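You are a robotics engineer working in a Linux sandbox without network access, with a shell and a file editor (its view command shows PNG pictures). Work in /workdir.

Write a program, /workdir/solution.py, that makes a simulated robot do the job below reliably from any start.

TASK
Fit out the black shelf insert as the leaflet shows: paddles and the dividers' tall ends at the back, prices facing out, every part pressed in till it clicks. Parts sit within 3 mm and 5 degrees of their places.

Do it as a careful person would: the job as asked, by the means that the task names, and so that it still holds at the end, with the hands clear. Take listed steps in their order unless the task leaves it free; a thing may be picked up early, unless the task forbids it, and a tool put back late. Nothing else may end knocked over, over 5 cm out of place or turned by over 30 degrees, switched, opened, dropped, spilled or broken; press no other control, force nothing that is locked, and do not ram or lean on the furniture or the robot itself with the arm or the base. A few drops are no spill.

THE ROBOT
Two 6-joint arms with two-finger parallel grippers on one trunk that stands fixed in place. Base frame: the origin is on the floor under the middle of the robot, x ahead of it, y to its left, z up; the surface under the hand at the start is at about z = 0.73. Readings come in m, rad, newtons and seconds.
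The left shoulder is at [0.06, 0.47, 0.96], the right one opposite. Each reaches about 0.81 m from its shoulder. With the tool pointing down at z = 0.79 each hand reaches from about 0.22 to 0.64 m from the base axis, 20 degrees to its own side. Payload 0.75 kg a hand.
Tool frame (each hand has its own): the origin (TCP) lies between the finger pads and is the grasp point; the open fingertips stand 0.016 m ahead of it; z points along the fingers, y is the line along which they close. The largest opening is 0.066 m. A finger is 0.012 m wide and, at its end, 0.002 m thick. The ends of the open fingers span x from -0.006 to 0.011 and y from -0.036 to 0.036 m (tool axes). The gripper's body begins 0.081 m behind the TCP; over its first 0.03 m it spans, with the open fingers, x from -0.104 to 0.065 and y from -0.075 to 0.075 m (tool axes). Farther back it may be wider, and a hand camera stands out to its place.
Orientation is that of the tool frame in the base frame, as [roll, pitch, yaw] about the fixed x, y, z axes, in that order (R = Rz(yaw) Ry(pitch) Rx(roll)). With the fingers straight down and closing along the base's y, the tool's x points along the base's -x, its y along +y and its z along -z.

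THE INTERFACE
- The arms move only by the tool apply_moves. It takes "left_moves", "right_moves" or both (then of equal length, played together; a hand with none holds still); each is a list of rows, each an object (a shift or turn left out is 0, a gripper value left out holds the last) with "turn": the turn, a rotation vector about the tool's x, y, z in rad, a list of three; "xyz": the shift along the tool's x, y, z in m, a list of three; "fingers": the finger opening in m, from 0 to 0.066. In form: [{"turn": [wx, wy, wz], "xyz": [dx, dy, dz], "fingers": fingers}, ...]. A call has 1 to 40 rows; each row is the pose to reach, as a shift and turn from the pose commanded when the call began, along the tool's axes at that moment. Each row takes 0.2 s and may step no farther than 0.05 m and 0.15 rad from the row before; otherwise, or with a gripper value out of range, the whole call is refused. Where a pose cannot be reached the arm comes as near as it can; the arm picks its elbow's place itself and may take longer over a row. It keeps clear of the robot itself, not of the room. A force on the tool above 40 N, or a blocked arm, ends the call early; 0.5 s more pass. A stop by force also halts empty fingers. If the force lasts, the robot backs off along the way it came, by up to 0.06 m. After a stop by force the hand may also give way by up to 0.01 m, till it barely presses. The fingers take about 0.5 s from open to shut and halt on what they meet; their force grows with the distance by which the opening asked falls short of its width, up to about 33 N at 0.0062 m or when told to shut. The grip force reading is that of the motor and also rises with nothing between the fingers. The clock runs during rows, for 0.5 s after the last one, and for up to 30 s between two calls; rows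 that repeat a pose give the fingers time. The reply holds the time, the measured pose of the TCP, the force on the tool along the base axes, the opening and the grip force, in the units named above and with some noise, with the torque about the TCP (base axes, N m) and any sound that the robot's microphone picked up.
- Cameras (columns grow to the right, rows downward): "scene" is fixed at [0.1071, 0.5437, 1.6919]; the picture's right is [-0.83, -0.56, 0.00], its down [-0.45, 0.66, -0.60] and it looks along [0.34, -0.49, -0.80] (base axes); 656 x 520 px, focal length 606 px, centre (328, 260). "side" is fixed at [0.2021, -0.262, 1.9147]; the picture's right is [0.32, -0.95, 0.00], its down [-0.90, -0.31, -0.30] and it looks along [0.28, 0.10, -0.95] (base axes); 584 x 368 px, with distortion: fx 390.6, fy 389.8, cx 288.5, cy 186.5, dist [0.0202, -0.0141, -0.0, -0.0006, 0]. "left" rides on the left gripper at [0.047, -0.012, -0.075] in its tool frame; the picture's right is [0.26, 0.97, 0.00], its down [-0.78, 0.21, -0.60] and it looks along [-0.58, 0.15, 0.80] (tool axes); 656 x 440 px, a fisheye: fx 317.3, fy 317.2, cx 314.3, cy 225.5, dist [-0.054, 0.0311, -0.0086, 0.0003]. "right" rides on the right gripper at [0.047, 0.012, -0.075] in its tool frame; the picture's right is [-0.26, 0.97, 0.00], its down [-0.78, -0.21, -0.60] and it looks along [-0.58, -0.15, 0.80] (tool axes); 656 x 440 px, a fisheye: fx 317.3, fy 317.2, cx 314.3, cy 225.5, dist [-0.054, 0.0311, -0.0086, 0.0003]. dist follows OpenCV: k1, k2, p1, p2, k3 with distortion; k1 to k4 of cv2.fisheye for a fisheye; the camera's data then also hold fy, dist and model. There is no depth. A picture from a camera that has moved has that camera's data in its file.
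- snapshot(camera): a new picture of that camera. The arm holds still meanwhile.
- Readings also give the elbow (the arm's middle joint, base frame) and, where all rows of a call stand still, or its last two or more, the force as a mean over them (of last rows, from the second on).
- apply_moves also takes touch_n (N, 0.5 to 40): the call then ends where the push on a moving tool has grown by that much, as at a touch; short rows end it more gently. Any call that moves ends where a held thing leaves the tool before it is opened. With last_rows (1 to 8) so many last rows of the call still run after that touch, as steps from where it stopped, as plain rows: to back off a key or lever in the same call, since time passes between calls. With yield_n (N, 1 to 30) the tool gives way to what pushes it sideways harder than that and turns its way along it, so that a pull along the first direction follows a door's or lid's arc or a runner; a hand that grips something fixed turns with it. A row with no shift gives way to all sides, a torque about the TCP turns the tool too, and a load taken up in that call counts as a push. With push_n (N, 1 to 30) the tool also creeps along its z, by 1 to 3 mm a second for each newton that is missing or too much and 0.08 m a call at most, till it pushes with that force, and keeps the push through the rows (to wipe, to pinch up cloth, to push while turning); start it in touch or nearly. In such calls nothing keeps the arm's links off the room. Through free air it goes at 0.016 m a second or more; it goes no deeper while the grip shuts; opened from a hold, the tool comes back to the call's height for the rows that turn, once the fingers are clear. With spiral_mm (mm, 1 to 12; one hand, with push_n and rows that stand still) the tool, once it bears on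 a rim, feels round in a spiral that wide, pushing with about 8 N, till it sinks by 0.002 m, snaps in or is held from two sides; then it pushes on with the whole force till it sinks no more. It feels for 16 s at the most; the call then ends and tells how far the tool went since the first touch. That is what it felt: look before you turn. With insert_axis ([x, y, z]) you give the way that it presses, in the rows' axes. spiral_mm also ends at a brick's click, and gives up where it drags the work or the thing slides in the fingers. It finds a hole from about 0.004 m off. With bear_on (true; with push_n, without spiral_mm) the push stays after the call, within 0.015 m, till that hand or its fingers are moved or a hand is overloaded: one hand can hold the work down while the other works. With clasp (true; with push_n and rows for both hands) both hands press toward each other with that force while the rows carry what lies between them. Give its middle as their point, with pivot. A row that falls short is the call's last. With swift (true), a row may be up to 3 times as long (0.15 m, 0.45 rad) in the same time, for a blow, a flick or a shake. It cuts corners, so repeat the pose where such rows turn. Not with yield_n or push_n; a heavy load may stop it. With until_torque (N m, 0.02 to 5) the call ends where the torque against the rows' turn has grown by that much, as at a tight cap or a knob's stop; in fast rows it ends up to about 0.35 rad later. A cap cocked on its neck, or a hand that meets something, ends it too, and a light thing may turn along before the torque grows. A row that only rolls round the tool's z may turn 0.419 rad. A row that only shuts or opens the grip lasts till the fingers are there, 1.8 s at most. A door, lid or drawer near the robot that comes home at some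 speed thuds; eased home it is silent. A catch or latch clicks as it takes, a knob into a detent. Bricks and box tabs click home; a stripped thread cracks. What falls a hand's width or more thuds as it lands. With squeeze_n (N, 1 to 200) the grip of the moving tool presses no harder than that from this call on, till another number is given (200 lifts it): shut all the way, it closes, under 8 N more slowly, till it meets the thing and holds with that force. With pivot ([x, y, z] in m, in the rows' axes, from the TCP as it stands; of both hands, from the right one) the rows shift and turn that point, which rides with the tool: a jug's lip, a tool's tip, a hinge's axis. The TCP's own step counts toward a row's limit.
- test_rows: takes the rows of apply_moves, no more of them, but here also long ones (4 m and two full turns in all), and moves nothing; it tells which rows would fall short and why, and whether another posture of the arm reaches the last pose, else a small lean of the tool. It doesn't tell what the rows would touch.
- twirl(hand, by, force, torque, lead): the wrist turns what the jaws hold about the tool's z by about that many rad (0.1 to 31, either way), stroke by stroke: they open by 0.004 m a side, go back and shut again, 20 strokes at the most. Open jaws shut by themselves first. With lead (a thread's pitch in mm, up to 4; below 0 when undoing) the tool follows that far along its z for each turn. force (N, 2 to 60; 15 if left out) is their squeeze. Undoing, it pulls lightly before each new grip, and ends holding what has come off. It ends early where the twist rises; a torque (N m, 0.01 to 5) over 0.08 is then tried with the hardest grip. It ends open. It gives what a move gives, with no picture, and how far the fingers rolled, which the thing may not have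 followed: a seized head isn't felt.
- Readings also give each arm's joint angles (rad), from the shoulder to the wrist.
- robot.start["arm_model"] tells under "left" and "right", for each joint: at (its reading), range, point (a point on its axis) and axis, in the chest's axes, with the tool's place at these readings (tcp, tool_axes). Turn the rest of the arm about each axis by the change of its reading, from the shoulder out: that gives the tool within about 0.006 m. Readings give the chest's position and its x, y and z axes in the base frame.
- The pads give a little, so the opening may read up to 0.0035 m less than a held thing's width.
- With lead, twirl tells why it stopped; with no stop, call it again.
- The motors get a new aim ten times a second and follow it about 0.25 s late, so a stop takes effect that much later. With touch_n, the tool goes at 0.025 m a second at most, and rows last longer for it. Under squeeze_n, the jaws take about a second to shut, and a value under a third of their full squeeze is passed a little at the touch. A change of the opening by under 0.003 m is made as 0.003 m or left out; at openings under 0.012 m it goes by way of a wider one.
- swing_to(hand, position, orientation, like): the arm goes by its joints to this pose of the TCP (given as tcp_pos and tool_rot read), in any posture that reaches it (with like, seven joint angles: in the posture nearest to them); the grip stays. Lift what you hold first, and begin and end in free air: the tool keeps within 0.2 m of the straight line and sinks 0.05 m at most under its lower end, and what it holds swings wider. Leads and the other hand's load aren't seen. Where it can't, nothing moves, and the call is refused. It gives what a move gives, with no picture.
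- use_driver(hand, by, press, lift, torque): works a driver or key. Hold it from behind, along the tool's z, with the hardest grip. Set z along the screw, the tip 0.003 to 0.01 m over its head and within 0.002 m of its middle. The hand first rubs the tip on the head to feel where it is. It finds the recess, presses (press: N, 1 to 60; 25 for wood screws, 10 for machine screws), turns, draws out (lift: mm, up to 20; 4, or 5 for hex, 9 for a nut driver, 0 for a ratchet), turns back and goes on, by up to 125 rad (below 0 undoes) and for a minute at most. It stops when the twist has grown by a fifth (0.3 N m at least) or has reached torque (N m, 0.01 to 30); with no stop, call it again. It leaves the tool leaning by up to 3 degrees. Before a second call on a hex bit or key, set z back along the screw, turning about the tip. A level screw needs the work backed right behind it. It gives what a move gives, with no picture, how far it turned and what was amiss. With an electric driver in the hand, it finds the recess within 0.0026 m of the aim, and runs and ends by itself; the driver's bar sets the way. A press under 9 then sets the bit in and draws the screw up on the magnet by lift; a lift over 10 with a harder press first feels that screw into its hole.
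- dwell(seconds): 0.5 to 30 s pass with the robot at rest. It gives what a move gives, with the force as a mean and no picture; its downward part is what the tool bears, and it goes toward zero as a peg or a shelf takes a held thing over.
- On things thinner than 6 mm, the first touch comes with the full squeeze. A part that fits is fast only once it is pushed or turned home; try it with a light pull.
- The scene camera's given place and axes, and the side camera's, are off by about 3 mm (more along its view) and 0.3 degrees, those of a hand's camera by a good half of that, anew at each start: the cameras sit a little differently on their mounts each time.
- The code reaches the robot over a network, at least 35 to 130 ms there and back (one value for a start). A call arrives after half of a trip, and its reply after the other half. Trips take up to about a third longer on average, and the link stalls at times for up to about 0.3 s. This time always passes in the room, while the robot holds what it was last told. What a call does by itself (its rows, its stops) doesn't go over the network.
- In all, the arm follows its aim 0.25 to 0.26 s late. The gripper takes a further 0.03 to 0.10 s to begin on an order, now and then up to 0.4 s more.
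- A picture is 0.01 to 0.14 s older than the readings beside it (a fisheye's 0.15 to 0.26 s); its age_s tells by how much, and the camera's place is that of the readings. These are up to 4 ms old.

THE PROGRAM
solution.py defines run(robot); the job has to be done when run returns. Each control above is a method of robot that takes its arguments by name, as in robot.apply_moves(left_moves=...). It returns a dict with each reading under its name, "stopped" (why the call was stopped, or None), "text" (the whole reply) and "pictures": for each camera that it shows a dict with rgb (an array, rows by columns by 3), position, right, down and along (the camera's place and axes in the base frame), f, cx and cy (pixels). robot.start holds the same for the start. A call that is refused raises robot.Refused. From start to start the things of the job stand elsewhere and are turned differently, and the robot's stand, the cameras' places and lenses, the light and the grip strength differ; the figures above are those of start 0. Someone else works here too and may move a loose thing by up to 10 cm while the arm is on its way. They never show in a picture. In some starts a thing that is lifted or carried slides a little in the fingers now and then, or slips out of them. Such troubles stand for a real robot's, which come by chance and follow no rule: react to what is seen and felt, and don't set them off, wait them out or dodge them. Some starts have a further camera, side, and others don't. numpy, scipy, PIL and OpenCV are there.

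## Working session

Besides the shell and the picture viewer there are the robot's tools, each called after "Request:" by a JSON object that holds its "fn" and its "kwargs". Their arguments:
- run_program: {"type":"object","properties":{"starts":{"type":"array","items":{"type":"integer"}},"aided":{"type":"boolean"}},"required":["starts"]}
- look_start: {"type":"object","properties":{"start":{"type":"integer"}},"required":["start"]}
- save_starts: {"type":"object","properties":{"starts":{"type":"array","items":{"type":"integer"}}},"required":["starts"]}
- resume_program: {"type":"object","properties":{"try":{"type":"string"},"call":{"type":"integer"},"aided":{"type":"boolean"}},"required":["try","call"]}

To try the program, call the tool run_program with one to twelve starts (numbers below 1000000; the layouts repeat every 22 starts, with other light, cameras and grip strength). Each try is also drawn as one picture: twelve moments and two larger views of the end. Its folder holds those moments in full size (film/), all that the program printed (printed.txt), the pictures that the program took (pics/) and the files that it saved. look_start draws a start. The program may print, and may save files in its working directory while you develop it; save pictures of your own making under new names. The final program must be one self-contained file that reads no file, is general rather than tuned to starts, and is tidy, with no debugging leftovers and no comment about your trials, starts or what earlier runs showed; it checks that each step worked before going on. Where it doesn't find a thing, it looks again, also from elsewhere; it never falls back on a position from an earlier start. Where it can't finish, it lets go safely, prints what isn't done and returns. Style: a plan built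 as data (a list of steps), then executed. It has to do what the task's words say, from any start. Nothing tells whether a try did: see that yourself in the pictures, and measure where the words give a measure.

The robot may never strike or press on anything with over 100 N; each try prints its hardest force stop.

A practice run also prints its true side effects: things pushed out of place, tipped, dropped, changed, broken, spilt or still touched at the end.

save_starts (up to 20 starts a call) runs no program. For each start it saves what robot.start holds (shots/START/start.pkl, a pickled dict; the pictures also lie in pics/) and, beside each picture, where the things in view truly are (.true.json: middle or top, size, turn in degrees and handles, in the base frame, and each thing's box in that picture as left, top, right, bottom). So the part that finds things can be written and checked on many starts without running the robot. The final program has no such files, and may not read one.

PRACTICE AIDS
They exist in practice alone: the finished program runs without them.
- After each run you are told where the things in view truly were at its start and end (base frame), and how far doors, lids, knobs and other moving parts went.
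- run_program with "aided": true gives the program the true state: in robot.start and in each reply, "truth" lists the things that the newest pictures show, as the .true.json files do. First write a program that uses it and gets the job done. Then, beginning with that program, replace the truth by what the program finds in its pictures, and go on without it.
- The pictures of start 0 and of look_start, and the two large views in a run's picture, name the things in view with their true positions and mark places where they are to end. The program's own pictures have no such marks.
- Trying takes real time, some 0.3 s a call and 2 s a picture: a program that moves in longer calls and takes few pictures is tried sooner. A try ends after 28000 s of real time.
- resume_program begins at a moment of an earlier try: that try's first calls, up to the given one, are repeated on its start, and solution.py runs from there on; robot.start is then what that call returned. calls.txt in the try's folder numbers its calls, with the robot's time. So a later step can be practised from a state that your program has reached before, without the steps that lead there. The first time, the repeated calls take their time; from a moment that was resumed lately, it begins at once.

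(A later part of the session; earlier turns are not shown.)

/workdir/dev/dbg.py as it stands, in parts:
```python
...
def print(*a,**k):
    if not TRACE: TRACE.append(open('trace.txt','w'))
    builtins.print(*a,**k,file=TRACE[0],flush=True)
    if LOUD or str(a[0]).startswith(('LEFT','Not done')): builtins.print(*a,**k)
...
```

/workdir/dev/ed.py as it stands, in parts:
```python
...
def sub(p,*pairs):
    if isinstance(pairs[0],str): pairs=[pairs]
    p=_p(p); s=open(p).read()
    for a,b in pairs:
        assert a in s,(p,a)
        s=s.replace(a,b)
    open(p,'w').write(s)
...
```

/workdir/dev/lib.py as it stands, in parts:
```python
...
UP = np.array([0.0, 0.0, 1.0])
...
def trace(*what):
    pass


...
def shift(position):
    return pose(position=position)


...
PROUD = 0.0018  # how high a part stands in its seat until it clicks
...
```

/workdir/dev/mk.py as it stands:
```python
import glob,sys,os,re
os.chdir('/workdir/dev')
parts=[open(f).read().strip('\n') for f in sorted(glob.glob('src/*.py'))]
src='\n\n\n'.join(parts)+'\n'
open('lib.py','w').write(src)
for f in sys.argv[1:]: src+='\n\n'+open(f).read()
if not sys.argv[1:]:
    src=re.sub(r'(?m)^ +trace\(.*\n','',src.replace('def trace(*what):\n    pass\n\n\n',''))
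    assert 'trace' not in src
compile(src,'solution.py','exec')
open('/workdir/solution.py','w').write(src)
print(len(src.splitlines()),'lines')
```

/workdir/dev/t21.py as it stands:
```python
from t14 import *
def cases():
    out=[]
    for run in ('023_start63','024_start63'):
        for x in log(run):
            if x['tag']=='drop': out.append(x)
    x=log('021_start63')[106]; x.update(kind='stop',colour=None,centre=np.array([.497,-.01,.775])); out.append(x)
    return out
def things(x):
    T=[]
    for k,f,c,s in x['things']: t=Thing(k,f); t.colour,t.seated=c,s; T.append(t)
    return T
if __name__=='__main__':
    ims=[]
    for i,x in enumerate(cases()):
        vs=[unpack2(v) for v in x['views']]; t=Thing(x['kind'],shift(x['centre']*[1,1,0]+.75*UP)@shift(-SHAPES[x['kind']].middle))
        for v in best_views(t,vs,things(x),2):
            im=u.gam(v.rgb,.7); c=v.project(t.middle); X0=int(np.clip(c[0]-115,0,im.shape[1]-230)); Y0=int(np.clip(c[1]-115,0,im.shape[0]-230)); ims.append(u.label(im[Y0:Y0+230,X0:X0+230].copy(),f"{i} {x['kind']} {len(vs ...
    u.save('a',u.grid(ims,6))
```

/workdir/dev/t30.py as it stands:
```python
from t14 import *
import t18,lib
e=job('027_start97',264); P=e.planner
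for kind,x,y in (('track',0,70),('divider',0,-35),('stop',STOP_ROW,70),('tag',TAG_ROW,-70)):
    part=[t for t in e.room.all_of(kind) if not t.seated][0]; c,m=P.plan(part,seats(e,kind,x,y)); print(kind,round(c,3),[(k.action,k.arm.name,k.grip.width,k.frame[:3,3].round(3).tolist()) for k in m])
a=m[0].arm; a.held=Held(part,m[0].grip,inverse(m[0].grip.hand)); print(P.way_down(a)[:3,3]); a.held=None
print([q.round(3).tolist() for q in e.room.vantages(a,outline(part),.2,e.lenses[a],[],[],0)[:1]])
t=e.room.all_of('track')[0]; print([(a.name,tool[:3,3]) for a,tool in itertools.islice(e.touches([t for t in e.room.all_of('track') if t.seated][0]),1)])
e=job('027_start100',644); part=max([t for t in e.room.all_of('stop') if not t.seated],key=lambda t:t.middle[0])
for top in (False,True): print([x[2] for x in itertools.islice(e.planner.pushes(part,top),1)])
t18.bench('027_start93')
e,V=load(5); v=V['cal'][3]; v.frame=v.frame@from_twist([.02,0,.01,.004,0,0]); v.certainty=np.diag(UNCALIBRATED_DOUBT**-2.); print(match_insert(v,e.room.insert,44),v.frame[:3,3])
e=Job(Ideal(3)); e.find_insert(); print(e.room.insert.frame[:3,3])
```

```bash
sed -n 1961,2414p /workdir/solution.py | head -c 29900
```

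```text
        results.append((merit, seen, np.where(counts > 30, shares, np.nan)))
        for view, camera in zip(views, cameras):
            view.frame = camera
    _, part.frame, shares = max(results, key=lambda result: result[0])
    return shares


def too_poor(shares, least):
    """Whether some views show the part, and none of them agrees this well."""
    return (shares < least).any() and not (shares >= least).any()


class Hands(Eyes):
    """The moves that a planner's chain is made of. Each checks its outcome and raises a Setback if it failed."""

    def __init__(self, robot):
        super().__init__(robot)
        self.planner = Planner(self.room)

    def reach(self, arm, tool, fingers=None):
        goal = arm.solve(tool)
        if joint_room(goal) < -0.03 or not self.travel(arm, goal, fingers):
            raise Setback(f'the {arm.name} arm finds no way there')

    def refit(self, part, views, expected):
        """Corrects a lying part's pose by these views."""
        part.frame = expected
        frame = level_at(part)
        shares = fit_in_views(part, views, self.room.things, frame, RESTING_DOUBT,
                              changes_about(frame, yaw=(9 * DEG, DEG), x=(0.012, 0.0012), y=(0.012, 0.0012)))
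        if (shares < 0.33).any() or too_poor(shares, LEAST_AGREEMENT[part.kind]):
            part.frame = expected
            raise Lost(part)

    def measure_held(self, arm, views):
        """Finds where the held part sits in the fingers."""
        held, tool = arm.held, arm.tool()
        before, frame = tool @ held.place, tool @ shift(PAD)
        held.part.frame = before
        shares = fit_in_views(held.part, views, self.room.things, frame, HELD_DOUBT,
                              changes_about(frame, pitch=(24 * DEG, 1.5 * DEG), x=(0.015, 0.0015), z=(0.015, 0.0015)))
        if len(views) > 1 and too_poor(shares, 0.39):
            held.part.frame = before
            raise Setback(f'the {held.part.kind} does not show in the fingers as expected')
        place = inverse(tool) @ held.part.frame
        arm.held = held._replace(place=place)
        distance, angle = apart(held.grip.hand @ shift(PAD), inverse(place) @ shift(PAD))
        if distance > 0.005 or angle > 6 * DEG:
            arm.held = Held(held.part, held.grip._replace(hand=inverse(place)), place)
            raise Setback(f'the {held.part.kind} sits otherwise in the fingers than planned')

    def take(self, part, move):
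        """Looks at the part from two sides, grips it and lifts it."""
        arm, grip = move.arm, move.grip
        self.park(self.room.other(arm))
        expected, views = settled(part, self.room.table), []
        last_view = self.lenses[arm].placed(backed_off(part.frame @ grip.hand, APPROACH) @ arm.camera)
        if self.visit(arm, outline(part), 0.16, [last_view]):
            views.append(self.snap(arm, 1.5 * CAMERA_DOUBT))
            self.refit(part, views, expected)
        self.reach(arm, backed_off(part.frame @ grip.hand, APPROACH), opening(grip.width))
        self.refit(part, views + [self.snap(arm)], expected)
        if np.isinf(self.planner.cost(arm, grip, part, self.planner.grounded(part), slack=0.0015)):
            raise Setback(f'the {part.kind} lies otherwise than planned')
        self.close_on(arm, part, grip)
        arm.slide(backed_off(arm.tool(), APPROACH), 0.04)
        self.measure_held(arm, [self.snap(arm)])

    def close_on(self, arm, part, grip, in_air=False):
        """Brings the open fingers round the part and shuts them; their gap tells whether they hold it."""
        tool = part.frame @ grip.hand
        arm.slide(backed_off(tool, 0.018, in_air))
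        arm.slide(tool, 0.03, free=False)
        miss = to_twist(inverse(tool) @ arm.tool())[3:]
        if length(miss) > 0.005:
            raise Lost(part)
        arm.grip(0)
        if not arm.grasps(grip.width):
            raise Lost(part)
        arm.held = Held(part, grip, shift(miss * [-1, 0, -1]) @ inverse(grip.hand))

    def let_go(self, arm, spread=0.016, in_air=False):
        held, arm.held = arm.held, None
        arm.grip(opening(held.grip.width, spread))
        if in_air or not self.step_clear(arm):
            arm.slide(backed_off(arm.tool(), APPROACH, in_air), 0.04)

    def put(self, part, move):
        """Sets the part down for another grip."""
        self.bring_over(move.arm, move.frame)
        self.measure_held(move.arm, [self.snap(move.arm)])
        self.set_down(move.arm, move.frame)

    def put_away(self, arm):
        """Sets the held part down wherever it can."""
        frame = self.planner.way_down(arm)
        if frame is None:
            raise Setback(f'there is no place to set the {arm.held.part.kind} down')
        with self.planner.trying(arm, frame @ arm.held.grip.hand):
            self.bring_over(arm, frame)
            self.set_down(arm, frame)

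    def bring_over(self, arm, frame):
        self.park(self.room.other(arm))
        self.reach(arm, shift(0.03 * UP) @ frame @ inverse(arm.held.place))

    def set_down(self, arm, frame):
        part, tool = arm.held.part, frame @ inverse(arm.held.place)
        arm.slide(shift(0.008 * UP) @ tool)
        arm.slide(shift(-0.004 * UP) @ tool, 0.02, free=False)
        arm.relax()
        part.frame = shift((part.frame - frame)[:3, 3]) @ frame
        self.let_go(arm)

    def hold_out(self, part, move):
        """Holds the part where the other hand can take it."""
        self.park(self.room.other(move.arm))
        self.reach(move.arm, move.frame @ inverse(move.arm.held.place))

    def take_over(self, part, move):
        """Takes the part from the other hand."""
        arm, grip, giver = move.arm, move.grip, self.room.other(move.arm)
        views = [self.snap(giver, 1.5 * CAMERA_DOUBT)]
        if self.visit(arm, outline(part), 0.16):
            views.append(self.snap(arm, 1.5 * CAMERA_DOUBT))
            self.measure_held(giver, views)
        self.reach(arm, backed_off(part.frame @ grip.hand, APPROACH, True), opening(grip.width))
        self.measure_held(giver, views + [self.snap(arm)])
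        self.close_on(arm, part, grip, in_air=True)
        self.let_go(giver, in_air=True)
        views = [self.snap(giver, 1.5 * CAMERA_DOUBT), self.snap(arm)]
        self.park(giver)
        self.measure_held(arm, views)


# ---------------------------------------------------------------- pressing in

PRESS_FORCES = (14, 22, 29, 35)
HOVER = 0.012
STRETCH = 0.0009  # how much farther out the soft arm gets as it lets a part down
PROUD = 0.0018  # how high a part stands in its seat until it clicks
SEATED_DOUBT = [0.02, 0.02, 0.02, 0.0015, 0.0015, 0.0015]

# Where shut fingertips may bear on a part, each with the axis of the narrow edge there, if any.
TOPS = {'track': [((-10, 0, 6), None), ((10, 0, 6), None)], 'divider': [((0, 0, 60), X), ((-15, 0, 60), X)],
        'stop': [((0, 0, 51.6), Y)], 'tag': [((0, 0, 38), Y)]}


def seat_miss(part, seat):
    """How far the part's foot is beside its seat, and how high above it, at its worst corner."""
    foot = part.shape.corners[part.shape.corners[:, Z] < 1e-6]
    offsets = moved(inverse(seat) @ part.frame, foot) - foot
    return np.abs(offsets[:, :2]).max(), offsets[:, Z].max()


class Fitter(Hands):
    """The moves at the insert, and those made with shut fingertips."""

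    def pinned_views(self, arms):
        views = [self.snap(arm, 1.5 * CAMERA_DOUBT) for arm in arms]
        for view in views:
            pin(view, self.room.insert, self.room.things)
        return views

    def fit(self, part, move):
        """Lowers the held part into its seat, presses it in if the grip allows that, and lets go."""
        arm, seat, watcher = move.arm, move.frame, self.room.other(move.arm)
        self.bring_over(arm, seat)
        self.visit(watcher, outline(Thing(part.kind, shift(HOVER * UP) @ seat)), 0.19, self.pinned_views([arm]))
        self.measure_held(arm, self.pinned_views([watcher, arm]))
        self.listen()
        for _ in range(4):
            self.lower(arm, seat)
            tips_clear = moved(inverse(seat) @ arm.tool(), hand_skin(arm.gap))[:, Z].min() > 0.007
            central = length(moved(inverse(arm.held.place), PAD)[:2]) < 0.032
            if seat_miss(part, seat)[1] < 0.0045 and tips_clear and central:
                self.press(arm, PRESS_FORCES[:2])
            if self.clicked():
                break
            self.measure_held(arm, self.pinned_views([watcher, arm]))
            beside, above = seat_miss(part, seat)
            if beside < 0.002 and above < 0.0048:
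                break
            arm.slide(shift(0.012 * UP) @ arm.tool(), 0.03)
        else:
            raise Setback(f'the {part.kind} does not go into its seat')
        self.let_go(arm, NARROW_SPREAD)
        self.check_seat(part, seat, self.pinned_views([watcher, arm]))

    def listen(self):
        for arm in self.arms:
            arm.clicked = False

    def clicked(self):
        """Whether there was a click since the listening began."""
        return any(arm.clicked for arm in self.arms)

    def lower(self, arm, seat):
        """Lines the held part up just over the ribs, and lets it down."""
        part, bias = arm.held.part, np.zeros(3)

        def tool(height):
            return shift(height * UP + bias) @ seat @ inverse(arm.held.place)

        for attempt in range(4):
            arm.slide(tool(HOVER + 0.01))
            arm.slide(tool(HOVER - 0.002), 0.03)
            if attempt == 0:
                self.measure_held(arm, self.pinned_views([self.room.other(arm), arm]))
            if seat_miss(part, seat)[0] < 0.0011:
                break
            bias = bias - 0.4 * (attempt > 0) * (part.frame - seat)[:3, 3] * [1, 1, 0]
        bias = bias + STRETCH * unit((arm.base - seat)[:3, 3] * [1, 1, 0])
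        for depth in (0.003, 0.006):
            arm.slide(tool(-depth), 0.02, free=False)
            if seat_miss(part, seat)[1] < 0.004:
                break
            bias = bias - 0.6 * (part.frame - seat)[:3, 3] * [1, 1, 0]

    def press(self, arm, forces):
        """Presses ever harder till there is a click or the arm's force limit is met, then lets up."""
        with contextlib.suppress(Setback):
            for force in forces:
                if not self.clicked():
                    arm.press(force)
        arm.relax()

    def check_seat(self, part, seat, views):
        """Notes the part as seated if it has clicked and the pictures show it in its place."""
        clicked = self.clicked()
        before = part.frame = shift((not clicked) * PROUD * UP) @ seat
        changes = changes_about(seat, yaw=(4 * DEG, DEG), x=(0.006, 0.0015), y=(0.006, 0.0015), z=(0.006, 0.003))
        shares = fit_in_views(part, views, self.room.things, seat, SEATED_DOUBT, changes)
        beside, above = seat_miss(part, seat)
        if not (shares > 0.3).any() and not clicked:
            raise Lost(part)
        part.seated = clicked and beside < 0.003 and above < 0.004
        if part.seated:
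            part.frame = seat

    def touches(self, part):
        """Arms and tool poses, best first, whose shut fingertips bear on top of the part."""
        room, found = self.room, []
        turns = np.array([rot(Z, azimuth * DEG) @ rot(X, lean * DEG) @ rot(Y, tip * DEG) @ DOWN
                          for azimuth in range(0, 360, 10) for lean in range(-48, 49, 8) for tip in range(-48, 49, 12)])
        for rank, (point, edge) in enumerate(TOPS[part.kind]):
            usable = turns
            if edge is not None:
                usable = turns[(np.abs(turns[:, Z, X]) < 0.1) & (np.abs(turns[:, :, X] @ part.frame[:3, edge]) < 0.8)]
            tips = hand_skin(0)[hand_skin(0)[:, Z] > FINGERTIP[Z] - 1e-4] @ np.swapaxes(usable, 1, 2)
            low = tips[..., Z] < tips[..., Z].min(1, keepdims=True) + 1e-4
            contacts = (tips * low[..., None]).sum(1) / low.sum(1)[:, None]
            tools = pose(usable, moved(part.frame, np.array(point) * MM) - contacts)
            for arm in self.arms:
                qs = arm.solve(shift(np.outer([0.03, 0.002], UP))[:, None] @ tools)
                costs = strain(joint_room(qs).min(0) - 0.02) + 2 * (1 + tools[:, Z, Z]) + 0.4 * rank
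                costs += self.planner.grudge(arm, tools)
                found += [(costs[i], arm, tools[i], qs[:, i]) for i in np.nonzero(np.isfinite(costs))[0]]
        others = [thing for thing in room.things if thing is not part]
        for _, arm, tool, qs in sorted(found, key=lambda option: option[0])[:300]:
            if (room.clearance(arm, qs, others, 0.0).min() > 0.002
                    and room.clearance(arm, arm.solve(shift(0.004 * UP) @ tool), [part], 0.0)[0] > 0.001):
                yield arm, tool

    def bring_fingertips(self, options):
        """Brings shut fingertips over the first of these arms' tool poses that it can; returns that option."""
        for arm, tool, *rest in itertools.islice(options, 3):
            self.park(self.room.other(arm))
            if self.travel(arm, arm.solve(shift(0.03 * UP) @ tool), 0.0):
                return arm, tool, *rest
        raise Setback('no fingertip reaches the part')

    def press_home(self, part, seat):
        """Presses a part that stands in its seat with the shut fingertips."""
        part.frame = seat
        arm, tool = self.bring_fingertips(self.touches(part))
        watcher = self.room.other(arm)
        with self.planner.trying(arm, tool):
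            self.visit(watcher, outline(part), 0.19)
            self.check_seat(part, seat, self.pinned_views([watcher]))
            if seat_miss(part, seat)[0] > 0.0035:
                raise Setback(f'the {part.kind} is not in its seat')
            arm.slide(shift(0.012 * UP) @ tool)
            arm.slide(shift(-0.002 * UP) @ tool, 0.02, free=False)
            self.press(arm, PRESS_FORCES)
            arm.slide(shift(0.03 * UP) @ arm.tool(), 0.04)
            self.check_seat(part, seat, self.pinned_views([watcher]))
            if not part.seated:
                raise Setback(f'the {part.kind} has not clicked in')

    def nudge(self, part, drag_first):
        """Moves a part that no grip reaches to a better place, by a push at its side or a drag on its top."""
        strokes = itertools.chain(self.planner.pushes(part, drag_first), self.planner.pushes(part, not drag_first))
        with contextlib.suppress(Setback):
            arm, tool, way, end = self.bring_fingertips(strokes)
            self.planner.failures.append((arm, tool))
            arm.slide(tool, 0.03, free=False)
            arm.slide(shift(way) @ tool, 0.03, free=False)
            part.frame = end
            arm.slide(shift(0.04 * UP) @ arm.tool(), 0.04)


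# ---------------------------------------------------------------- the job

TRIES = 16


class Job(Fitter):
    """The steps of the plan. Each may be run again from whatever state a failed try has left."""

    def __init__(self, robot):
        super().__init__(robot)
        self.tag_colours = {}
        self.losses = self.presses = self.fumbles = 0  # counted within a step

    def find_parts(self):
        """Looks over the table, up to three times while something is missing."""
        for _ in range(3):
            self.first_views += self.take_stock(earlier=self.first_views)
            if not self.missing():
                break

    def read_leaflet(self):
        """Reads the tags' colours; where that fails, looks at the leaflet from elsewhere for the next try."""
        room = self.room
        points = moved(room.insert.frame, box((0.15, 0.2), np.arange(-0.2, 0.21, 0.04), (0.03, 0.09)))
        for leaflet in room.all_of('leaflet'):
            order = read_tag_order(leaflet, best_views(leaflet, self.first_views, room.things, 5), room.things)
            if order:
                self.tag_colours, self.first_views = dict(zip(LANES, order)), []
                return
            room.things.remove(leaflet)
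        with self.wary():
            self.first_views = [view for arm in self.arms for view in self.survey(arm, points, 0.25, 4)]
        self.note_leaflet(self.first_views)
        raise Setback('the leaflet cannot be read')

    def candidates(self, kind, lane):
        """The loose parts that would suit this lane; only the held one if there is one."""
        colour = self.tag_colours[lane] if kind == 'tag' else None
        parts = [part for part in self.room.all_of(kind) if not part.seated and part.colour == colour]
        return [part for part in parts if self.room.holder(part)] or parts

    def install(self, kind, x, y):
        """Brings a part of this kind to its seat, which is given in mm in the insert's frame, and presses it in."""
        turns = (0, np.pi) if kind == 'stop' else (0,)
        seats = [self.room.insert.frame @ pose(rot(Z, turn), [x * MM, y * MM, 0]) for turn in turns]
        if not self.candidates(kind, y):
            self.take_stock()
        parts = self.candidates(kind, y)
        if not parts:
            raise Setback(f'no {kind} is to be seen')
        for part, seat in itertools.product(parts, seats):
            if self.presses < 3 and not self.room.holder(part) and np.less(seat_miss(part, seat), (0.003, 0.005)).all():
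                self.presses += 1
                return self.press_home(part, seat)
        cost, moves, part = min(((*self.planner.plan(part, seats), part) for part in parts), key=lambda plan: plan[0])
        self.presses = 0
        if not moves:
            if self.room.holder(part):
                self.put_away(self.room.holder(part))
            else:
                self.nudge(part, drag_first=self.losses % 3 == 2)
            raise Lost(part)
        for move in moves:
            with self.planner.trying(move.arm, move.frame @ move.grip.hand):
                getattr(self, move.action)(part, move)
        if not part.seated:
            self.press_home(part, moves[-1].frame)

    def clear_hands(self):
        """Sets down whatever is still held and parks the arms."""
        for arm in self.arms:
            if arm.held:
                self.put_away(arm)
            self.park(arm)

    def recover(self, setback):
        """Frees the hands from what they touch, and looks for a part that has gone astray."""
        room = self.room
        lost = setback.part if isinstance(setback, Lost) and not room.holder(setback.part) else None
        for arm in self.arms:
            if arm.held:
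                arm.grip(0)
                if not arm.grasps(arm.held.grip.width):
                    lost, arm.held = arm.held.part, None
        for arm in self.arms:
            if room.insert and room.clearance(arm, arm.q, room.around(arm), load=arm.load())[0] < 0.01:
                if not arm.held:
                    arm.grip(opening(arm.gap, 0.008))
                self.step_clear(arm)
            if arm.astray:
                arm.swing(arm.q)
        holder = next((arm for arm in self.arms if arm.held), None)
        self.fumbles = (self.fumbles + 1) * bool(holder)
        if self.fumbles > 3:
            lost = holder.held.part
            self.put_away(holder)
            self.fumbles = 0
        if lost in room.things:
            missing, self.losses = self.missing(), self.losses + 1
            try:
                for arm in self.arms:
                    self.park(arm)
            finally:
                room.things.remove(lost)
            if self.losses % 4:
                self.take_stock(lost.middle, 0.17)
            if self.missing() > missing:
                self.take_stock()

    def persist(self, step):
        """Tries a step again and again, recovering in between; tells whether it worked."""
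        self.planner.failures, setback = [], None
        self.losses = self.presses = self.fumbles = 0
        self.listen()
        for _ in range(TRIES):
            try:
                if setback:
                    self.recover(setback)
                step.action(self, *step.arguments)
                return True
            except (Setback, self.robot.Refused, ValueError) as trouble:
                print(f'Setback: {trouble}')
                setback = trouble
        return False


Step = namedtuple('Step', 'name action arguments', defaults=[()])

# The leaflet's order of kinds; within a kind, the seats that are hardest to reach come first.
SEATS = ([('track', 0, y) for y in (0, -70, 70)] + [('divider', 0, y) for y in (35, 105, -35, -105)]
         + [('stop', STOP_ROW, y) for y in (70, 0, -70)] + [('tag', TAG_ROW, y) for y in (-70, 0, 70)])
PLAN = [Step('find the insert and calibrate the arms on it', Job.calibrate),
        Step('find the parts', Job.find_parts),
        Step('read the leaflet', Job.read_leaflet),
        *[Step(f'fit the {kind} {y} mm left of the middle', Job.install, (kind, x, y)) for kind, x, y in SEATS],
        Step('draw the hands back', Job.clear_hands)]


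def carry_out(job, plan):
    """Runs the steps in their order and returns those that are not done; the last one is run in any case."""
    for i, step in enumerate(plan):
        if not job.persist(step):
            return plan[i:-1] + ([] if job.room.insert is None or job.persist(plan[-1]) else plan[-1:])
    return []


def run(robot):
    left = carry_out(Job(robot), PLAN)
    for step in left:
        print(f'Not done: {step.name}')
    if not left:
        print('All parts have clicked into their seats.')
```

```bash
cd /workdir/dev; export OMP_NUM_THREADS=1; python3 -m pyflakes /workdir/solution.py 2>&1 | head; (time timeout 550 python3 t23.py a 0 1) 2>&1 | tail -30; free -m
```

```text
python3.13: No module named pyflakes
0 stop missing 1 -> 0 18s [('stop', None, 64, [(4, 63)], '0.73 695')]
1 tag missing 2 -> 1 81s [('tag', 'red', 74, [(3, 107)], '0.82 624')]

real	1m42.751s
user	1m40.643s
sys	0m0.533s
               total        used        free      shared  buff/cache   available
Mem:            3984         351        3302          13         584        3633
Swap:              0           0           0
```

```bash
cd /workdir/dev; cat t23.py; cat > unused.py <<'E'
import ast,re,sys
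src=open('/workdir/solution.py').read()
t=ast.parse(src)
import collections
names=collections.Counter(re.findall(r'[A-Za-z_][A-Za-z_0-9]*',src))
for n in ast.walk(t):
    if isinstance(n,(ast.FunctionDef,ast.ClassDef)) and names[n.name]<2: print('unused def',n.name)
    if isinstance(n,(ast.Import,ast.ImportFrom)):
        for a in n.names:
            k=a.asname or a.name
            if names[k]<2: print('unused import',k)
for n in t.body:
    if isinstance(n,ast.Assign):
        for m in ast.walk(n):
            if isinstance(m,ast.Name) and isinstance(m.ctx,ast.Store) and names[m.id]<2: print('unused const',m.id)
for f in ast.walk(t):
    if isinstance(f,ast.FunctionDef):
        st={m.id for m in ast.walk(f) if isinstance(m,ast.Name) and isinstance(m.ctx,ast.Store)}|{a.arg for a in f.args.args}
        ld={m.id for m in ast.walk(f) if isinstance(m,ast.Name) and isinstance(m.ctx,ast.Load)}
        for k in st-ld-{'_','self'}: print('unused var',f.name,k)
print(max(map(len,src.splitlines())))
E
python3 unused.py
```

```text
from t21 import *
import lib
C=cases(); fix=np.array([-.0045,.0095,-.001]); ims=[]
lib.print=lambda *a,**k: None
for i in map(int,sys.argv[2:]):
    x=C[i]; vs=[unpack2(v) for v in x['views']]; T=things(x); c=x['centre']
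    if x.get('truth'):
        T=[t for t in T if not t.loose or any(length(t.middle-q['centre'])<.022 for q in x['truth']) or length((t.middle-c)[:2])>.2 or t.middle[1]<-.2]
    e=Job(Ideal(1)); e.room.things=list(T); e.room.insert=T[0]; e.look_over=lambda *a: vs
    m0=e.missing(); t0=time.time(); e.take_stock(c,.17)
    out=[]
    for t in e.room.things:
        if t not in T:
            tr=sorted([(round(1e3*length(q['centre']+fix-t.middle)),q['tilt']) for q in x.get('truth') or [dict(name='stop',centre=[.449,-.017,.749],tilt=0)] if t.kind in q['name']])
            near=best_views(t,vs,e.room.things,4); sh=agreement(t,near,e.room.things)
            out.append((t.kind,t.colour,round(np.degrees(np.arccos(t.frame[2,2]))),tr[:1],'%.2f %d'%sh))
            if not tr or tr[0][0]>7: ims+=[u.label(crop(v,[t],345,e.room.things,1.5),str(i)) for v in near[:2]]
    print(i,x['kind'],'missing',m0,'->',e.missing(),'%ds'%(time.time()-t0),out,flush=True)
if ims: u.save(sys.argv[1],u.grid(ims,4))
unused def __call__
unused const DIVIDER_LINES
unused var guesses score
unused var put part
unused var hold_out part
unused var check_seat before
unused var install cost
120
```

```bash
cd /workdir/dev; grep -n "DIVIDER_LINES" src/*.py; grep -n "before\|trace" src/j_fit.py; grep -n "cost\|trace" src/k_job.py; cat ed.py
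```

```text
src/b_shapes.py:103:DIVIDER_LINES = (105, 35, -35, -105)
47:            trace('down', beside, above)
76:            trace('hover', seat_miss(part, seat), (part.frame - seat)[:3, 3])
83:            trace('lowered', seat_miss(part, seat), (part.frame - seat)[:3, 3])
94:                    trace('press %d' % force, arm)
100:        before = part.frame = shift((not clicked) * PROUD * UP) @ seat
103:        trace('seat', part, views, before, self.room.things, shares)
155:            trace('poke', arm, tool)
170:            trace('drag', arm, shift(way) @ tool)
171:            trace('pushed', way, part.middle, moved(end, part.shape.middle), to_twist(end @ inverse(part.frame))[2] / DEG * MM)
55:        cost, moves, part = min(((*self.planner.plan(part, seats), part) for part in parts), key=lambda plan: plan[0])
56:        trace('plan', kind, y, cost, [(m.action, m.arm.name, round(m.grip.width * 1e3)) for m in moves])
65:            trace('move', move.action)
def _p(p): return '/workdir/dev/src/'+p+('' if p.endswith('.py') else '.py')
def sub(p,*pairs):
    if isinstance(pairs[0],str): pairs=[pairs]
    p=_p(p); s=open(p).read()
    for a,b in pairs:
        assert a in s,(p,a)
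        s=s.replace(a,b)
    open(p,'w').write(s)
def cut(p,a,b,new):
    p=_p(p); s=open(p).read(); i=s.index(a); j=s.index(b,i) if b else len(s); open(p,'w').write(s[:i]+new+s[j:])
```

```bash
cd /workdir/dev; python3 - <<'E'
from ed import *
sub('b_shapes',("DIVIDER_LINES = (105, 35, -35, -105)\n",""))
sub('j_fit',("        before = part.frame = shift((not clicked)","        part.frame = shift((not clicked)"),
 ("trace('seat', part, views, before,","trace('seat', part, views, shift((not clicked) * PROUD * UP) @ seat,"))
sub('k_job',("        cost, moves, part = min(","        _, moves, part = min("),("trace('plan', kind, y, cost,","trace('plan', kind, y, _,"))
E
python3 mk.py; python3 unused.py; export OMP_NUM_THREADS=1; (time timeout 500 python3 t30.py) 2>&1 | tail -12; cp -r src v030
```

```text
2413 lines
unused def __call__
unused var guesses score
unused var put part
unused var hold_out part
120
[0.344 0.18  0.734]
[[-0.556, 0.594, 1.714, 0.578, 1.408, 1.401]]
[('right', array([ 0.568, -0.094,  0.774]))]
[array([-0.033,  0.05 ,  0.   ])]
[array([-0.072, -0.03 ,  0.   ])]
027_start93 46s missing 0 [] confirms 4 [('div', [0.85, 0.83, 0.83, 0.77, 0.79, 0.73]), ('sto', [0.69, 0.6, 0.62, 0.63, 0.51, 0.53])]
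True [ 0.433 -0.025  0.934]
[ 0.589 -0.022  0.752]

real	1m24.860s
user	1m22.879s
sys	0m2.214s
```

Request:
{"fn": "run_program", "kwargs": {"starts": [1000,1001,1002,1003,1004,1005]}}

```text
start 1000: the program ran to its end; ended at 2035 s after 761 calls; force stops 0; side effects: none; picture: runs/030_start1000/film.png
truly, at the start (base frame, m): pusher track middle [0.57, -0.231, 0.75], turned -119.0 degrees; pusher track middle [0.436, -0.274, 0.75], turned 170.0 degrees; pusher track middle [0.577, -0.509, 0.75], turned 159.0 degrees; shelf divider middle [0.58, 0.184, 0.76], turned -80.0 degrees; shelf divider middle [0.603, 0.238, 0.76], turned -91.0 degrees; shelf divider middle [0.706, 0.313, 0.736], turned 98.0 degrees; shelf divider middle [0.62, 0.471, 0.736], turned 135.0 degrees; front stop middle [0.404, 0.042, 0.736], turned -67.0 degrees; front stop middle [0.74, -0.359, 0.736], turned 97.0 degrees; front stop middle [0.465, -0.474, 0.736], turned -100.0 degrees; red lane tag middle [0.451, 0.188, 0.757], turned -90.0 degrees; yellow lane tag middle [0.451, 0.364, 0.757], turned -90.0 degrees; green lane tag middle [0.451, 0.276, 0.757], turned -90.0 degrees; tag rack middle [0.451, 0.276, 0.739], turned -90.0 degrees
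truly, at the end (base frame, m): pusher track middle [0.59, -0.09, 0.781], turned -90.0 degrees; pusher track middle [0.59, -0.02, 0.781], turned -90.0 degrees; pusher track middle [0.59, 0.05, 0.781], turned -90.0 degrees; shelf divider middle [0.59, 0.015, 0.782], turned -90.0 degrees; shelf divider middle [0.59, 0.085, 0.782], turned -90.0 degrees; shelf divider middle [0.59, -0.125, 0.782], turned -90.0 degrees; shelf divider middle [0.59, -0.055, 0.782], turned -90.0 degrees; front stop middle [0.499, 0.05, 0.778], turned 90.0 degrees; front stop middle [0.499, -0.09, 0.778], turned 91.0 degrees; front stop middle [0.5, -0.02, 0.778], turned 90.0 degrees; red lane tag middle [0.469, 0.05, 0.771], turned -90.0 degrees; yellow lane tag middle [0.469, -0.02, 0.771], turned -90.0 degrees; green lane tag middle [0.469, -0.09, 0.771], turned -90.0 degrees; tag rack middle [0.45, 0.277, 0.739], turned -90.0 degrees; gold bottle cap middle [0.485, 0.77, 0.872], turned -102.0 degrees; gold-capped tea bottle middle [0.485, 0.77, 0.803], turned -102.0 degrees
Setback: the track sits otherwise in the fingers than planned
All parts have clicked into their seats.

start 1001: the program ran to its end; ended at 2292 s after 889 calls; force stops 0; side effects: none; picture: runs/030_start1001/film.png
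truly, at the start (base frame, m): pusher track middle [0.38, -0.29, 0.75], turned -64.0 degrees; pusher track middle [0.39, -0.129, 0.75], turned 152.0 degrees; pusher track middle [0.632, -0.502, 0.75], turned 64.0 degrees; shelf divider middle [0.509, 0.227, 0.736], turned -15.0 degrees; shelf divider middle [0.68, 0.249, 0.76], turned 95.0 degrees; shelf divider middle [0.632, 0.313, 0.736], turned 95.0 degrees; shelf divider middle [0.61, 0.452, 0.736], turned 24.0 degrees; front stop middle [0.379, -0.456, 0.736], turned 37.0 degrees; front stop middle [0.538, -0.296, 0.736], turned -59.0 degrees; front stop middle [0.643, -0.323, 0.736], turned -153.0 degrees; red lane tag middle [0.402, 0.23, 0.757], turned -94.0 degrees; yellow lane tag middle [0.415, 0.405, 0.757], turned -94.0 degrees; green lane tag middle [0.409, 0.317, 0.757], turned -94.0 degrees; tag rack middle [0.409, 0.317, 0.739], turned -94.0 degrees
truly, at the end (base frame, m): pusher track middle [0.59, -0.02, 0.781], turned -90.0 degrees; pusher track middle [0.59, -0.09, 0.781], turned -90.0 degrees; pusher track middle [0.59, 0.05, 0.781], turned -90.0 degrees; shelf divider middle [0.59, 0.085, 0.782], turned -90.0 degrees; shelf divider middle [0.59, 0.015, 0.782], turned -90.0 degrees; shelf divider middle [0.59, -0.125, 0.782], turned -90.0 degrees; shelf divider middle [0.59, -0.055, 0.782], turned -90.0 degrees; front stop middle [0.5, -0.09, 0.778], turned 89.0 degrees; front stop middle [0.499, 0.05, 0.778], turned 90.0 degrees; front stop middle [0.5, -0.02, 0.778], turned 90.0 degrees; red lane tag middle [0.469, 0.05, 0.771], turned -90.0 degrees; yellow lane tag middle [0.469, -0.02, 0.771], turned -90.0 degrees; green lane tag middle [0.469, -0.09, 0.771], turned -90.0 degrees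; tag rack middle [0.407, 0.318, 0.739], turned -94.0 degrees; gold bottle cap middle [0.485, 0.77, 0.872], turned -102.0 degrees; gold-capped tea bottle middle [0.485, 0.77, 0.803], turned -102.0 degrees
Setback: the track sits otherwise in the fingers than planned
Setback: the stop sits otherwise in the fingers than planned
Setback: the stop sits otherwise in the fingers than planned
Setback: the stop sits otherwise in the fingers than planned
Setback: the stop sits otherwise in the fingers than planned
All parts have clicked into their seats.

start 1002: the program ran to its end; ended at 2269 s after 856 calls; force stops 0; side effects: none; picture: runs/030_start1002/film.png
truly, at the start (base frame, m): pusher track middle [0.567, -0.222, 0.759], turned -90.0 degrees; pusher track middle [0.592, -0.307, 0.759], turned -97.0 degrees; pusher track middle [0.364, -0.167, 0.75], turned -131.0 degrees; shelf divider middle [0.586, 0.15, 0.738], turned -130.0 degrees; shelf divider middle [0.59, 0.25, 0.76], turned -90.0 degrees; shelf divider middle [0.602, 0.306, 0.736], turned -92.0 degrees; shelf divider middle [0.538, 0.44, 0.736], turned 93.0 degrees; front stop middle [0.443, -0.368, 0.736], turned -149.0 degrees; front stop middle [0.753, -0.397, 0.736], turned 59.0 degrees; front stop middle [0.533, -0.388, 0.736], turned -172.0 degrees; red lane tag middle [0.424, 0.157, 0.757], turned -91.0 degrees; yellow lane tag middle [0.429, 0.333, 0.757], turned -91.0 degrees; green lane tag middle [0.427, 0.245, 0.757], turned -91.0 degrees; tag rack middle [0.427, 0.245, 0.739], turned -91.0 degrees
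truly, at the end (base frame, m): pusher track middle [0.59, -0.09, 0.781], turned -90.0 degrees; pusher track middle [0.59, -0.02, 0.781], turned -90.0 degrees; pusher track middle [0.59, 0.05, 0.781], turned -90.0 degrees; shelf divider middle [0.59, 0.085, 0.782], turned -90.0 degrees; shelf divider middle [0.59, 0.015, 0.782], turned -90.0 degrees; shelf divider middle [0.59, -0.125, 0.782], turned -90.0 degrees; shelf divider middle [0.59, -0.055, 0.782], turned -90.0 degrees; front stop middle [0.499, 0.05, 0.778], turned 89.0 degrees; front stop middle [0.5, -0.09, 0.778], turned 90.0 degrees; front stop middle [0.5, -0.02, 0.778], turned 91.0 degrees; red lane tag middle [0.469, 0.05, 0.771], turned -90.0 degrees; yellow lane tag middle [0.469, -0.02, 0.771], turned -90.0 degrees; green lane tag middle [0.469, -0.09, 0.771], turned -90.0 degrees; tag rack middle [0.427, 0.245, 0.739], turned -92.0 degrees
Setback: the track is not where it was
Setback: the stop is not where it was
All parts have clicked into their seats.

start 1003: the program ran to its end; ended at 2043 s after 787 calls; force stops 0; side effects: none; picture: runs/030_start1003/film.png
truly, at the start (base frame, m): pusher track middle [0.629, -0.23, 0.75], turned 89.0 degrees; pusher track middle [0.633, -0.404, 0.75], turned -167.0 degrees; pusher track middle [0.355, -0.442, 0.75], turned 88.0 degrees; shelf divider middle [0.555, 0.18, 0.76], turned -81.0 degrees; shelf divider middle [0.681, 0.247, 0.736], turned -77.0 degrees; shelf divider middle [0.537, 0.343, 0.76], turned -94.0 degrees; shelf divider middle [0.562, 0.473, 0.736], turned 48.0 degrees; front stop middle [0.338, -0.142, 0.736], turned -23.0 degrees; front stop middle [0.406, 0.003, 0.736], turned 131.0 degrees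; front stop middle [0.521, -0.388, 0.736], turned -19.0 degrees; red lane tag middle [0.418, 0.102, 0.757], turned -86.0 degrees; yellow lane tag middle [0.405, 0.277, 0.757], turned -86.0 degrees; green lane tag middle [0.412, 0.189, 0.757], turned -86.0 degrees; tag rack middle [0.412, 0.189, 0.739], turned -86.0 degrees
truly, at the end (base frame, m): pusher track middle [0.59, -0.09, 0.781], turned -90.0 degrees; pusher track middle [0.59, 0.05, 0.781], turned -90.0 degrees; pusher track middle [0.59, -0.02, 0.781], turned -90.0 degrees; shelf divider middle [0.59, 0.015, 0.782], turned -90.0 degrees; shelf divider middle [0.59, -0.125, 0.782], turned -90.0 degrees; shelf divider middle [0.59, 0.085, 0.782], turned -90.0 degrees; shelf divider middle [0.59, -0.055, 0.782], turned -90.0 degrees; front stop middle [0.5, -0.09, 0.778], turned 90.0 degrees; front stop middle [0.499, 0.05, 0.778], turned 90.0 degrees; front stop middle [0.5, -0.02, 0.778], turned 90.0 degrees; red lane tag middle [0.469, 0.05, 0.771], turned -90.0 degrees; yellow lane tag middle [0.469, -0.02, 0.771], turned -90.0 degrees; green lane tag middle [0.469, -0.09, 0.771], turned -90.0 degrees; tag rack middle [0.411, 0.189, 0.739], turned -86.0 degrees; gold bottle cap middle [0.485, 0.77, 0.872], turned -102.0 degrees; gold-capped tea bottle middle [0.485, 0.77, 0.803], turned -102.0 degrees
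All parts have clicked into their seats.

start 1004: the program ran to its end; ended at 1912 s after 750 calls; force stops 0; side effects: none; picture: runs/030_start1004/film.png
truly, at the start (base frame, m): pusher track middle [0.576, -0.222, 0.759], turned -90.0 degrees; pusher track middle [0.612, -0.327, 0.759], turned -85.0 degrees; pusher track middle [0.439, -0.366, 0.75], turned 147.0 degrees; shelf divider middle [0.607, 0.17, 0.76], turned -110.0 degrees; shelf divider middle [0.59, 0.25, 0.76], turned -90.0 degrees; shelf divider middle [0.627, 0.298, 0.736], turned 88.0 degrees; shelf divider middle [0.596, 0.433, 0.736], turned 8.0 degrees; front stop middle [0.445, -0.234, 0.736], turned 167.0 degrees; front stop middle [0.488, -0.544, 0.736], turned -13.0 degrees; front stop middle [0.646, -0.44, 0.736], turned 149.0 degrees; red lane tag middle [0.457, 0.247, 0.757], turned -91.0 degrees; yellow lane tag middle [0.461, 0.423, 0.757], turned -91.0 degrees; green lane tag middle [0.459, 0.335, 0.757], turned -91.0 degrees; tag rack middle [0.459, 0.335, 0.739], turned -91.0 degrees
truly, at the end (base frame, m): pusher track middle [0.59, -0.02, 0.781], turned -90.0 degrees; pusher track middle [0.59, -0.09, 0.781], turned -90.0 degrees; pusher track middle [0.59, 0.05, 0.781], turned -90.0 degrees; shelf divider middle [0.59, 0.085, 0.782], turned -90.0 degrees; shelf divider middle [0.59, 0.015, 0.782], turned -90.0 degrees; shelf divider middle [0.59, -0.125, 0.782], turned -90.0 degrees; shelf divider middle [0.59, -0.055, 0.782], turned -90.0 degrees; front stop middle [0.499, 0.05, 0.778], turned 90.0 degrees; front stop middle [0.499, -0.09, 0.778], turned 90.0 degrees; front stop middle [0.499, -0.02, 0.778], turned 90.0 degrees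; red lane tag middle [0.469, 0.05, 0.771], turned -90.0 degrees; yellow lane tag middle [0.469, -0.02, 0.771], turned -90.0 degrees; green lane tag middle [0.469, -0.09, 0.771], turned -90.0 degrees; tag rack middle [0.458, 0.336, 0.739], turned -91.0 degrees; gold bottle cap middle [0.485, 0.77, 0.872], turned -102.0 degrees; gold-capped tea bottle middle [0.485, 0.77, 0.803], turned -102.0 degrees
All parts have clicked into their seats.

start 1005: the program ran to its end; ended at 2288 s after 849 calls; force stops 0; side effects: none; picture: runs/030_start1005/film.png
truly, at the start (base frame, m): pusher track middle [0.568, -0.231, 0.759], turned -93.0 degrees; pusher track middle [0.651, -0.307, 0.759], turned -85.0 degrees; pusher track middle [0.697, -0.401, 0.759], turned -98.0 degrees; shelf divider middle [0.609, 0.181, 0.76], turned 105.0 degrees; shelf divider middle [0.57, 0.255, 0.76], turned -99.0 degrees; shelf divider middle [0.59, 0.305, 0.76], turned -90.0 degrees; shelf divider middle [0.681, 0.426, 0.736], turned 109.0 degrees; front stop middle [0.469, -0.502, 0.736], turned -49.0 degrees; front stop middle [0.657, -0.5, 0.736], turned 104.0 degrees; front stop middle [0.416, -0.34, 0.736], turned -166.0 degrees; red lane tag middle [0.403, 0.12, 0.757], turned -89.0 degrees; yellow lane tag middle [0.4, 0.296, 0.757], turned -89.0 degrees; green lane tag middle [0.402, 0.208, 0.757], turned -89.0 degrees; tag rack middle [0.402, 0.208, 0.739], turned -89.0 degrees
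truly, at the end (base frame, m): pusher track middle [0.59, -0.02, 0.781], turned -90.0 degrees; pusher track middle [0.59, -0.09, 0.781], turned -90.0 degrees; pusher track middle [0.59, 0.05, 0.781], turned -90.0 degrees; shelf divider middle [0.59, -0.055, 0.782], turned -90.0 degrees; shelf divider middle [0.59, 0.085, 0.782], turned -90.0 degrees; shelf divider middle [0.59, 0.015, 0.782], turned -90.0 degrees; shelf divider middle [0.59, -0.125, 0.782], turned -90.0 degrees; front stop middle [0.5, -0.02, 0.778], turned 90.0 degrees; front stop middle [0.499, -0.09, 0.778], turned 90.0 degrees; front stop middle [0.5, 0.05, 0.778], turned 90.0 degrees; red lane tag middle [0.469, 0.05, 0.771], turned -90.0 degrees; yellow lane tag middle [0.469, -0.02, 0.771], turned -90.0 degrees; green lane tag middle [0.469, -0.09, 0.771], turned -91.0 degrees; tag rack middle [0.401, 0.208, 0.739], turned -89.0 degrees; gold bottle cap middle [0.485, 0.77, 0.872], turned -102.0 degrees; gold-capped tea bottle middle [0.485, 0.77, 0.803], turned -102.0 degrees
Setback: the right arm was stopped: stopped in row 7 (right hand): the held thing left the tool; the commanded pose is now the measured one
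All parts have clicked into their seats.
```

View /workdir/runs/030_start1005/film.png

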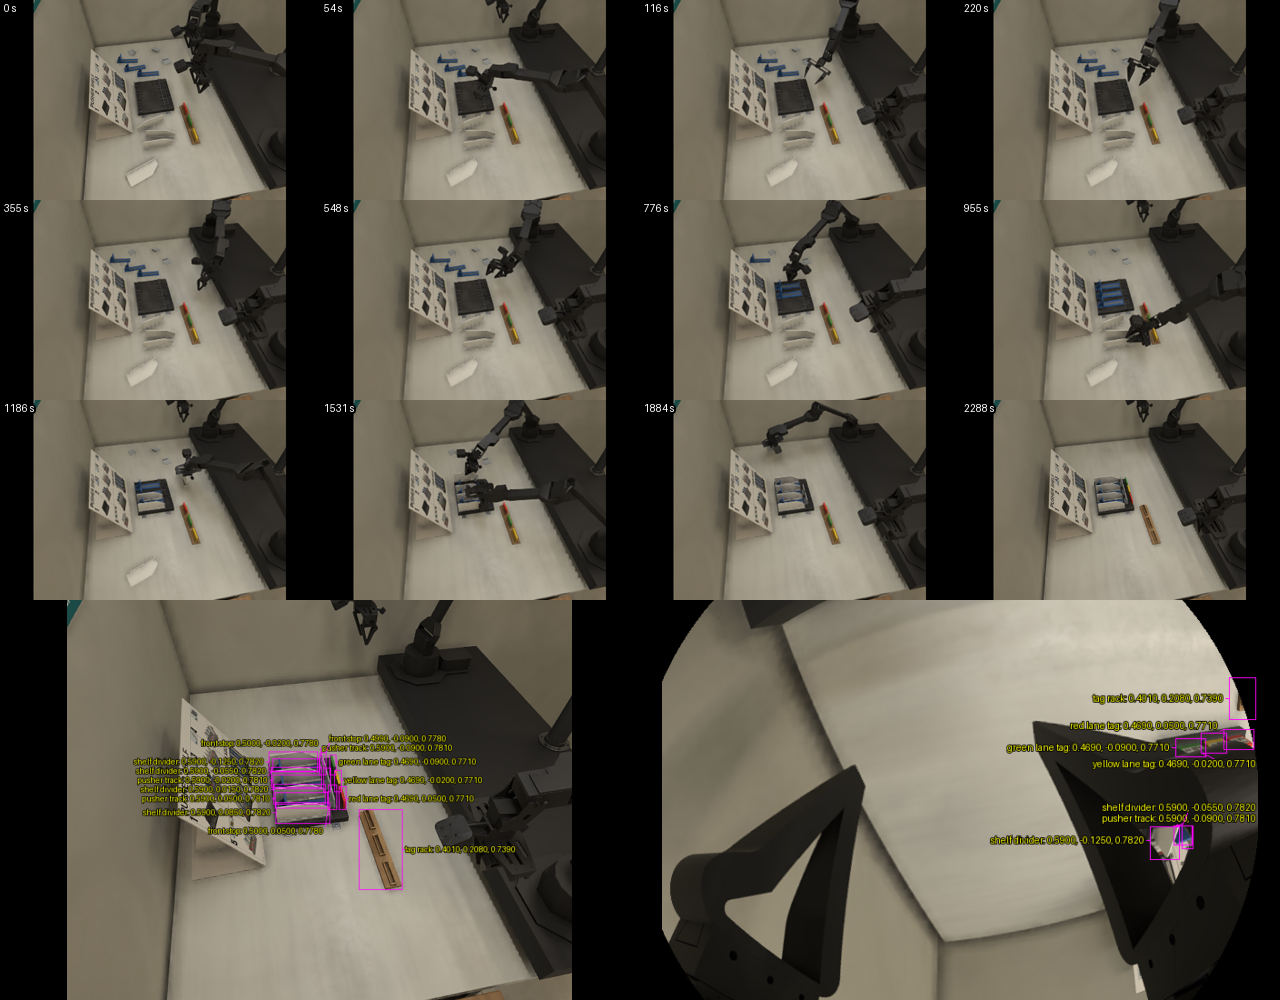

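```bash
cd /workdir; ls runs/030_start1005 runs/030_start1005/film
```

```text
runs/030_start1005:
calls.txt
film
film.png
pics
printed.txt
solution.py

runs/030_start1005/film:
00_0s.png
01_54s.png
02_116s.png
03_220s.png
04_355s.png
05_548s.png
06_776s.png
07_955s.png
08_1186s.png
09_1531s.png
10_1884s.png
11_2288s.png
```

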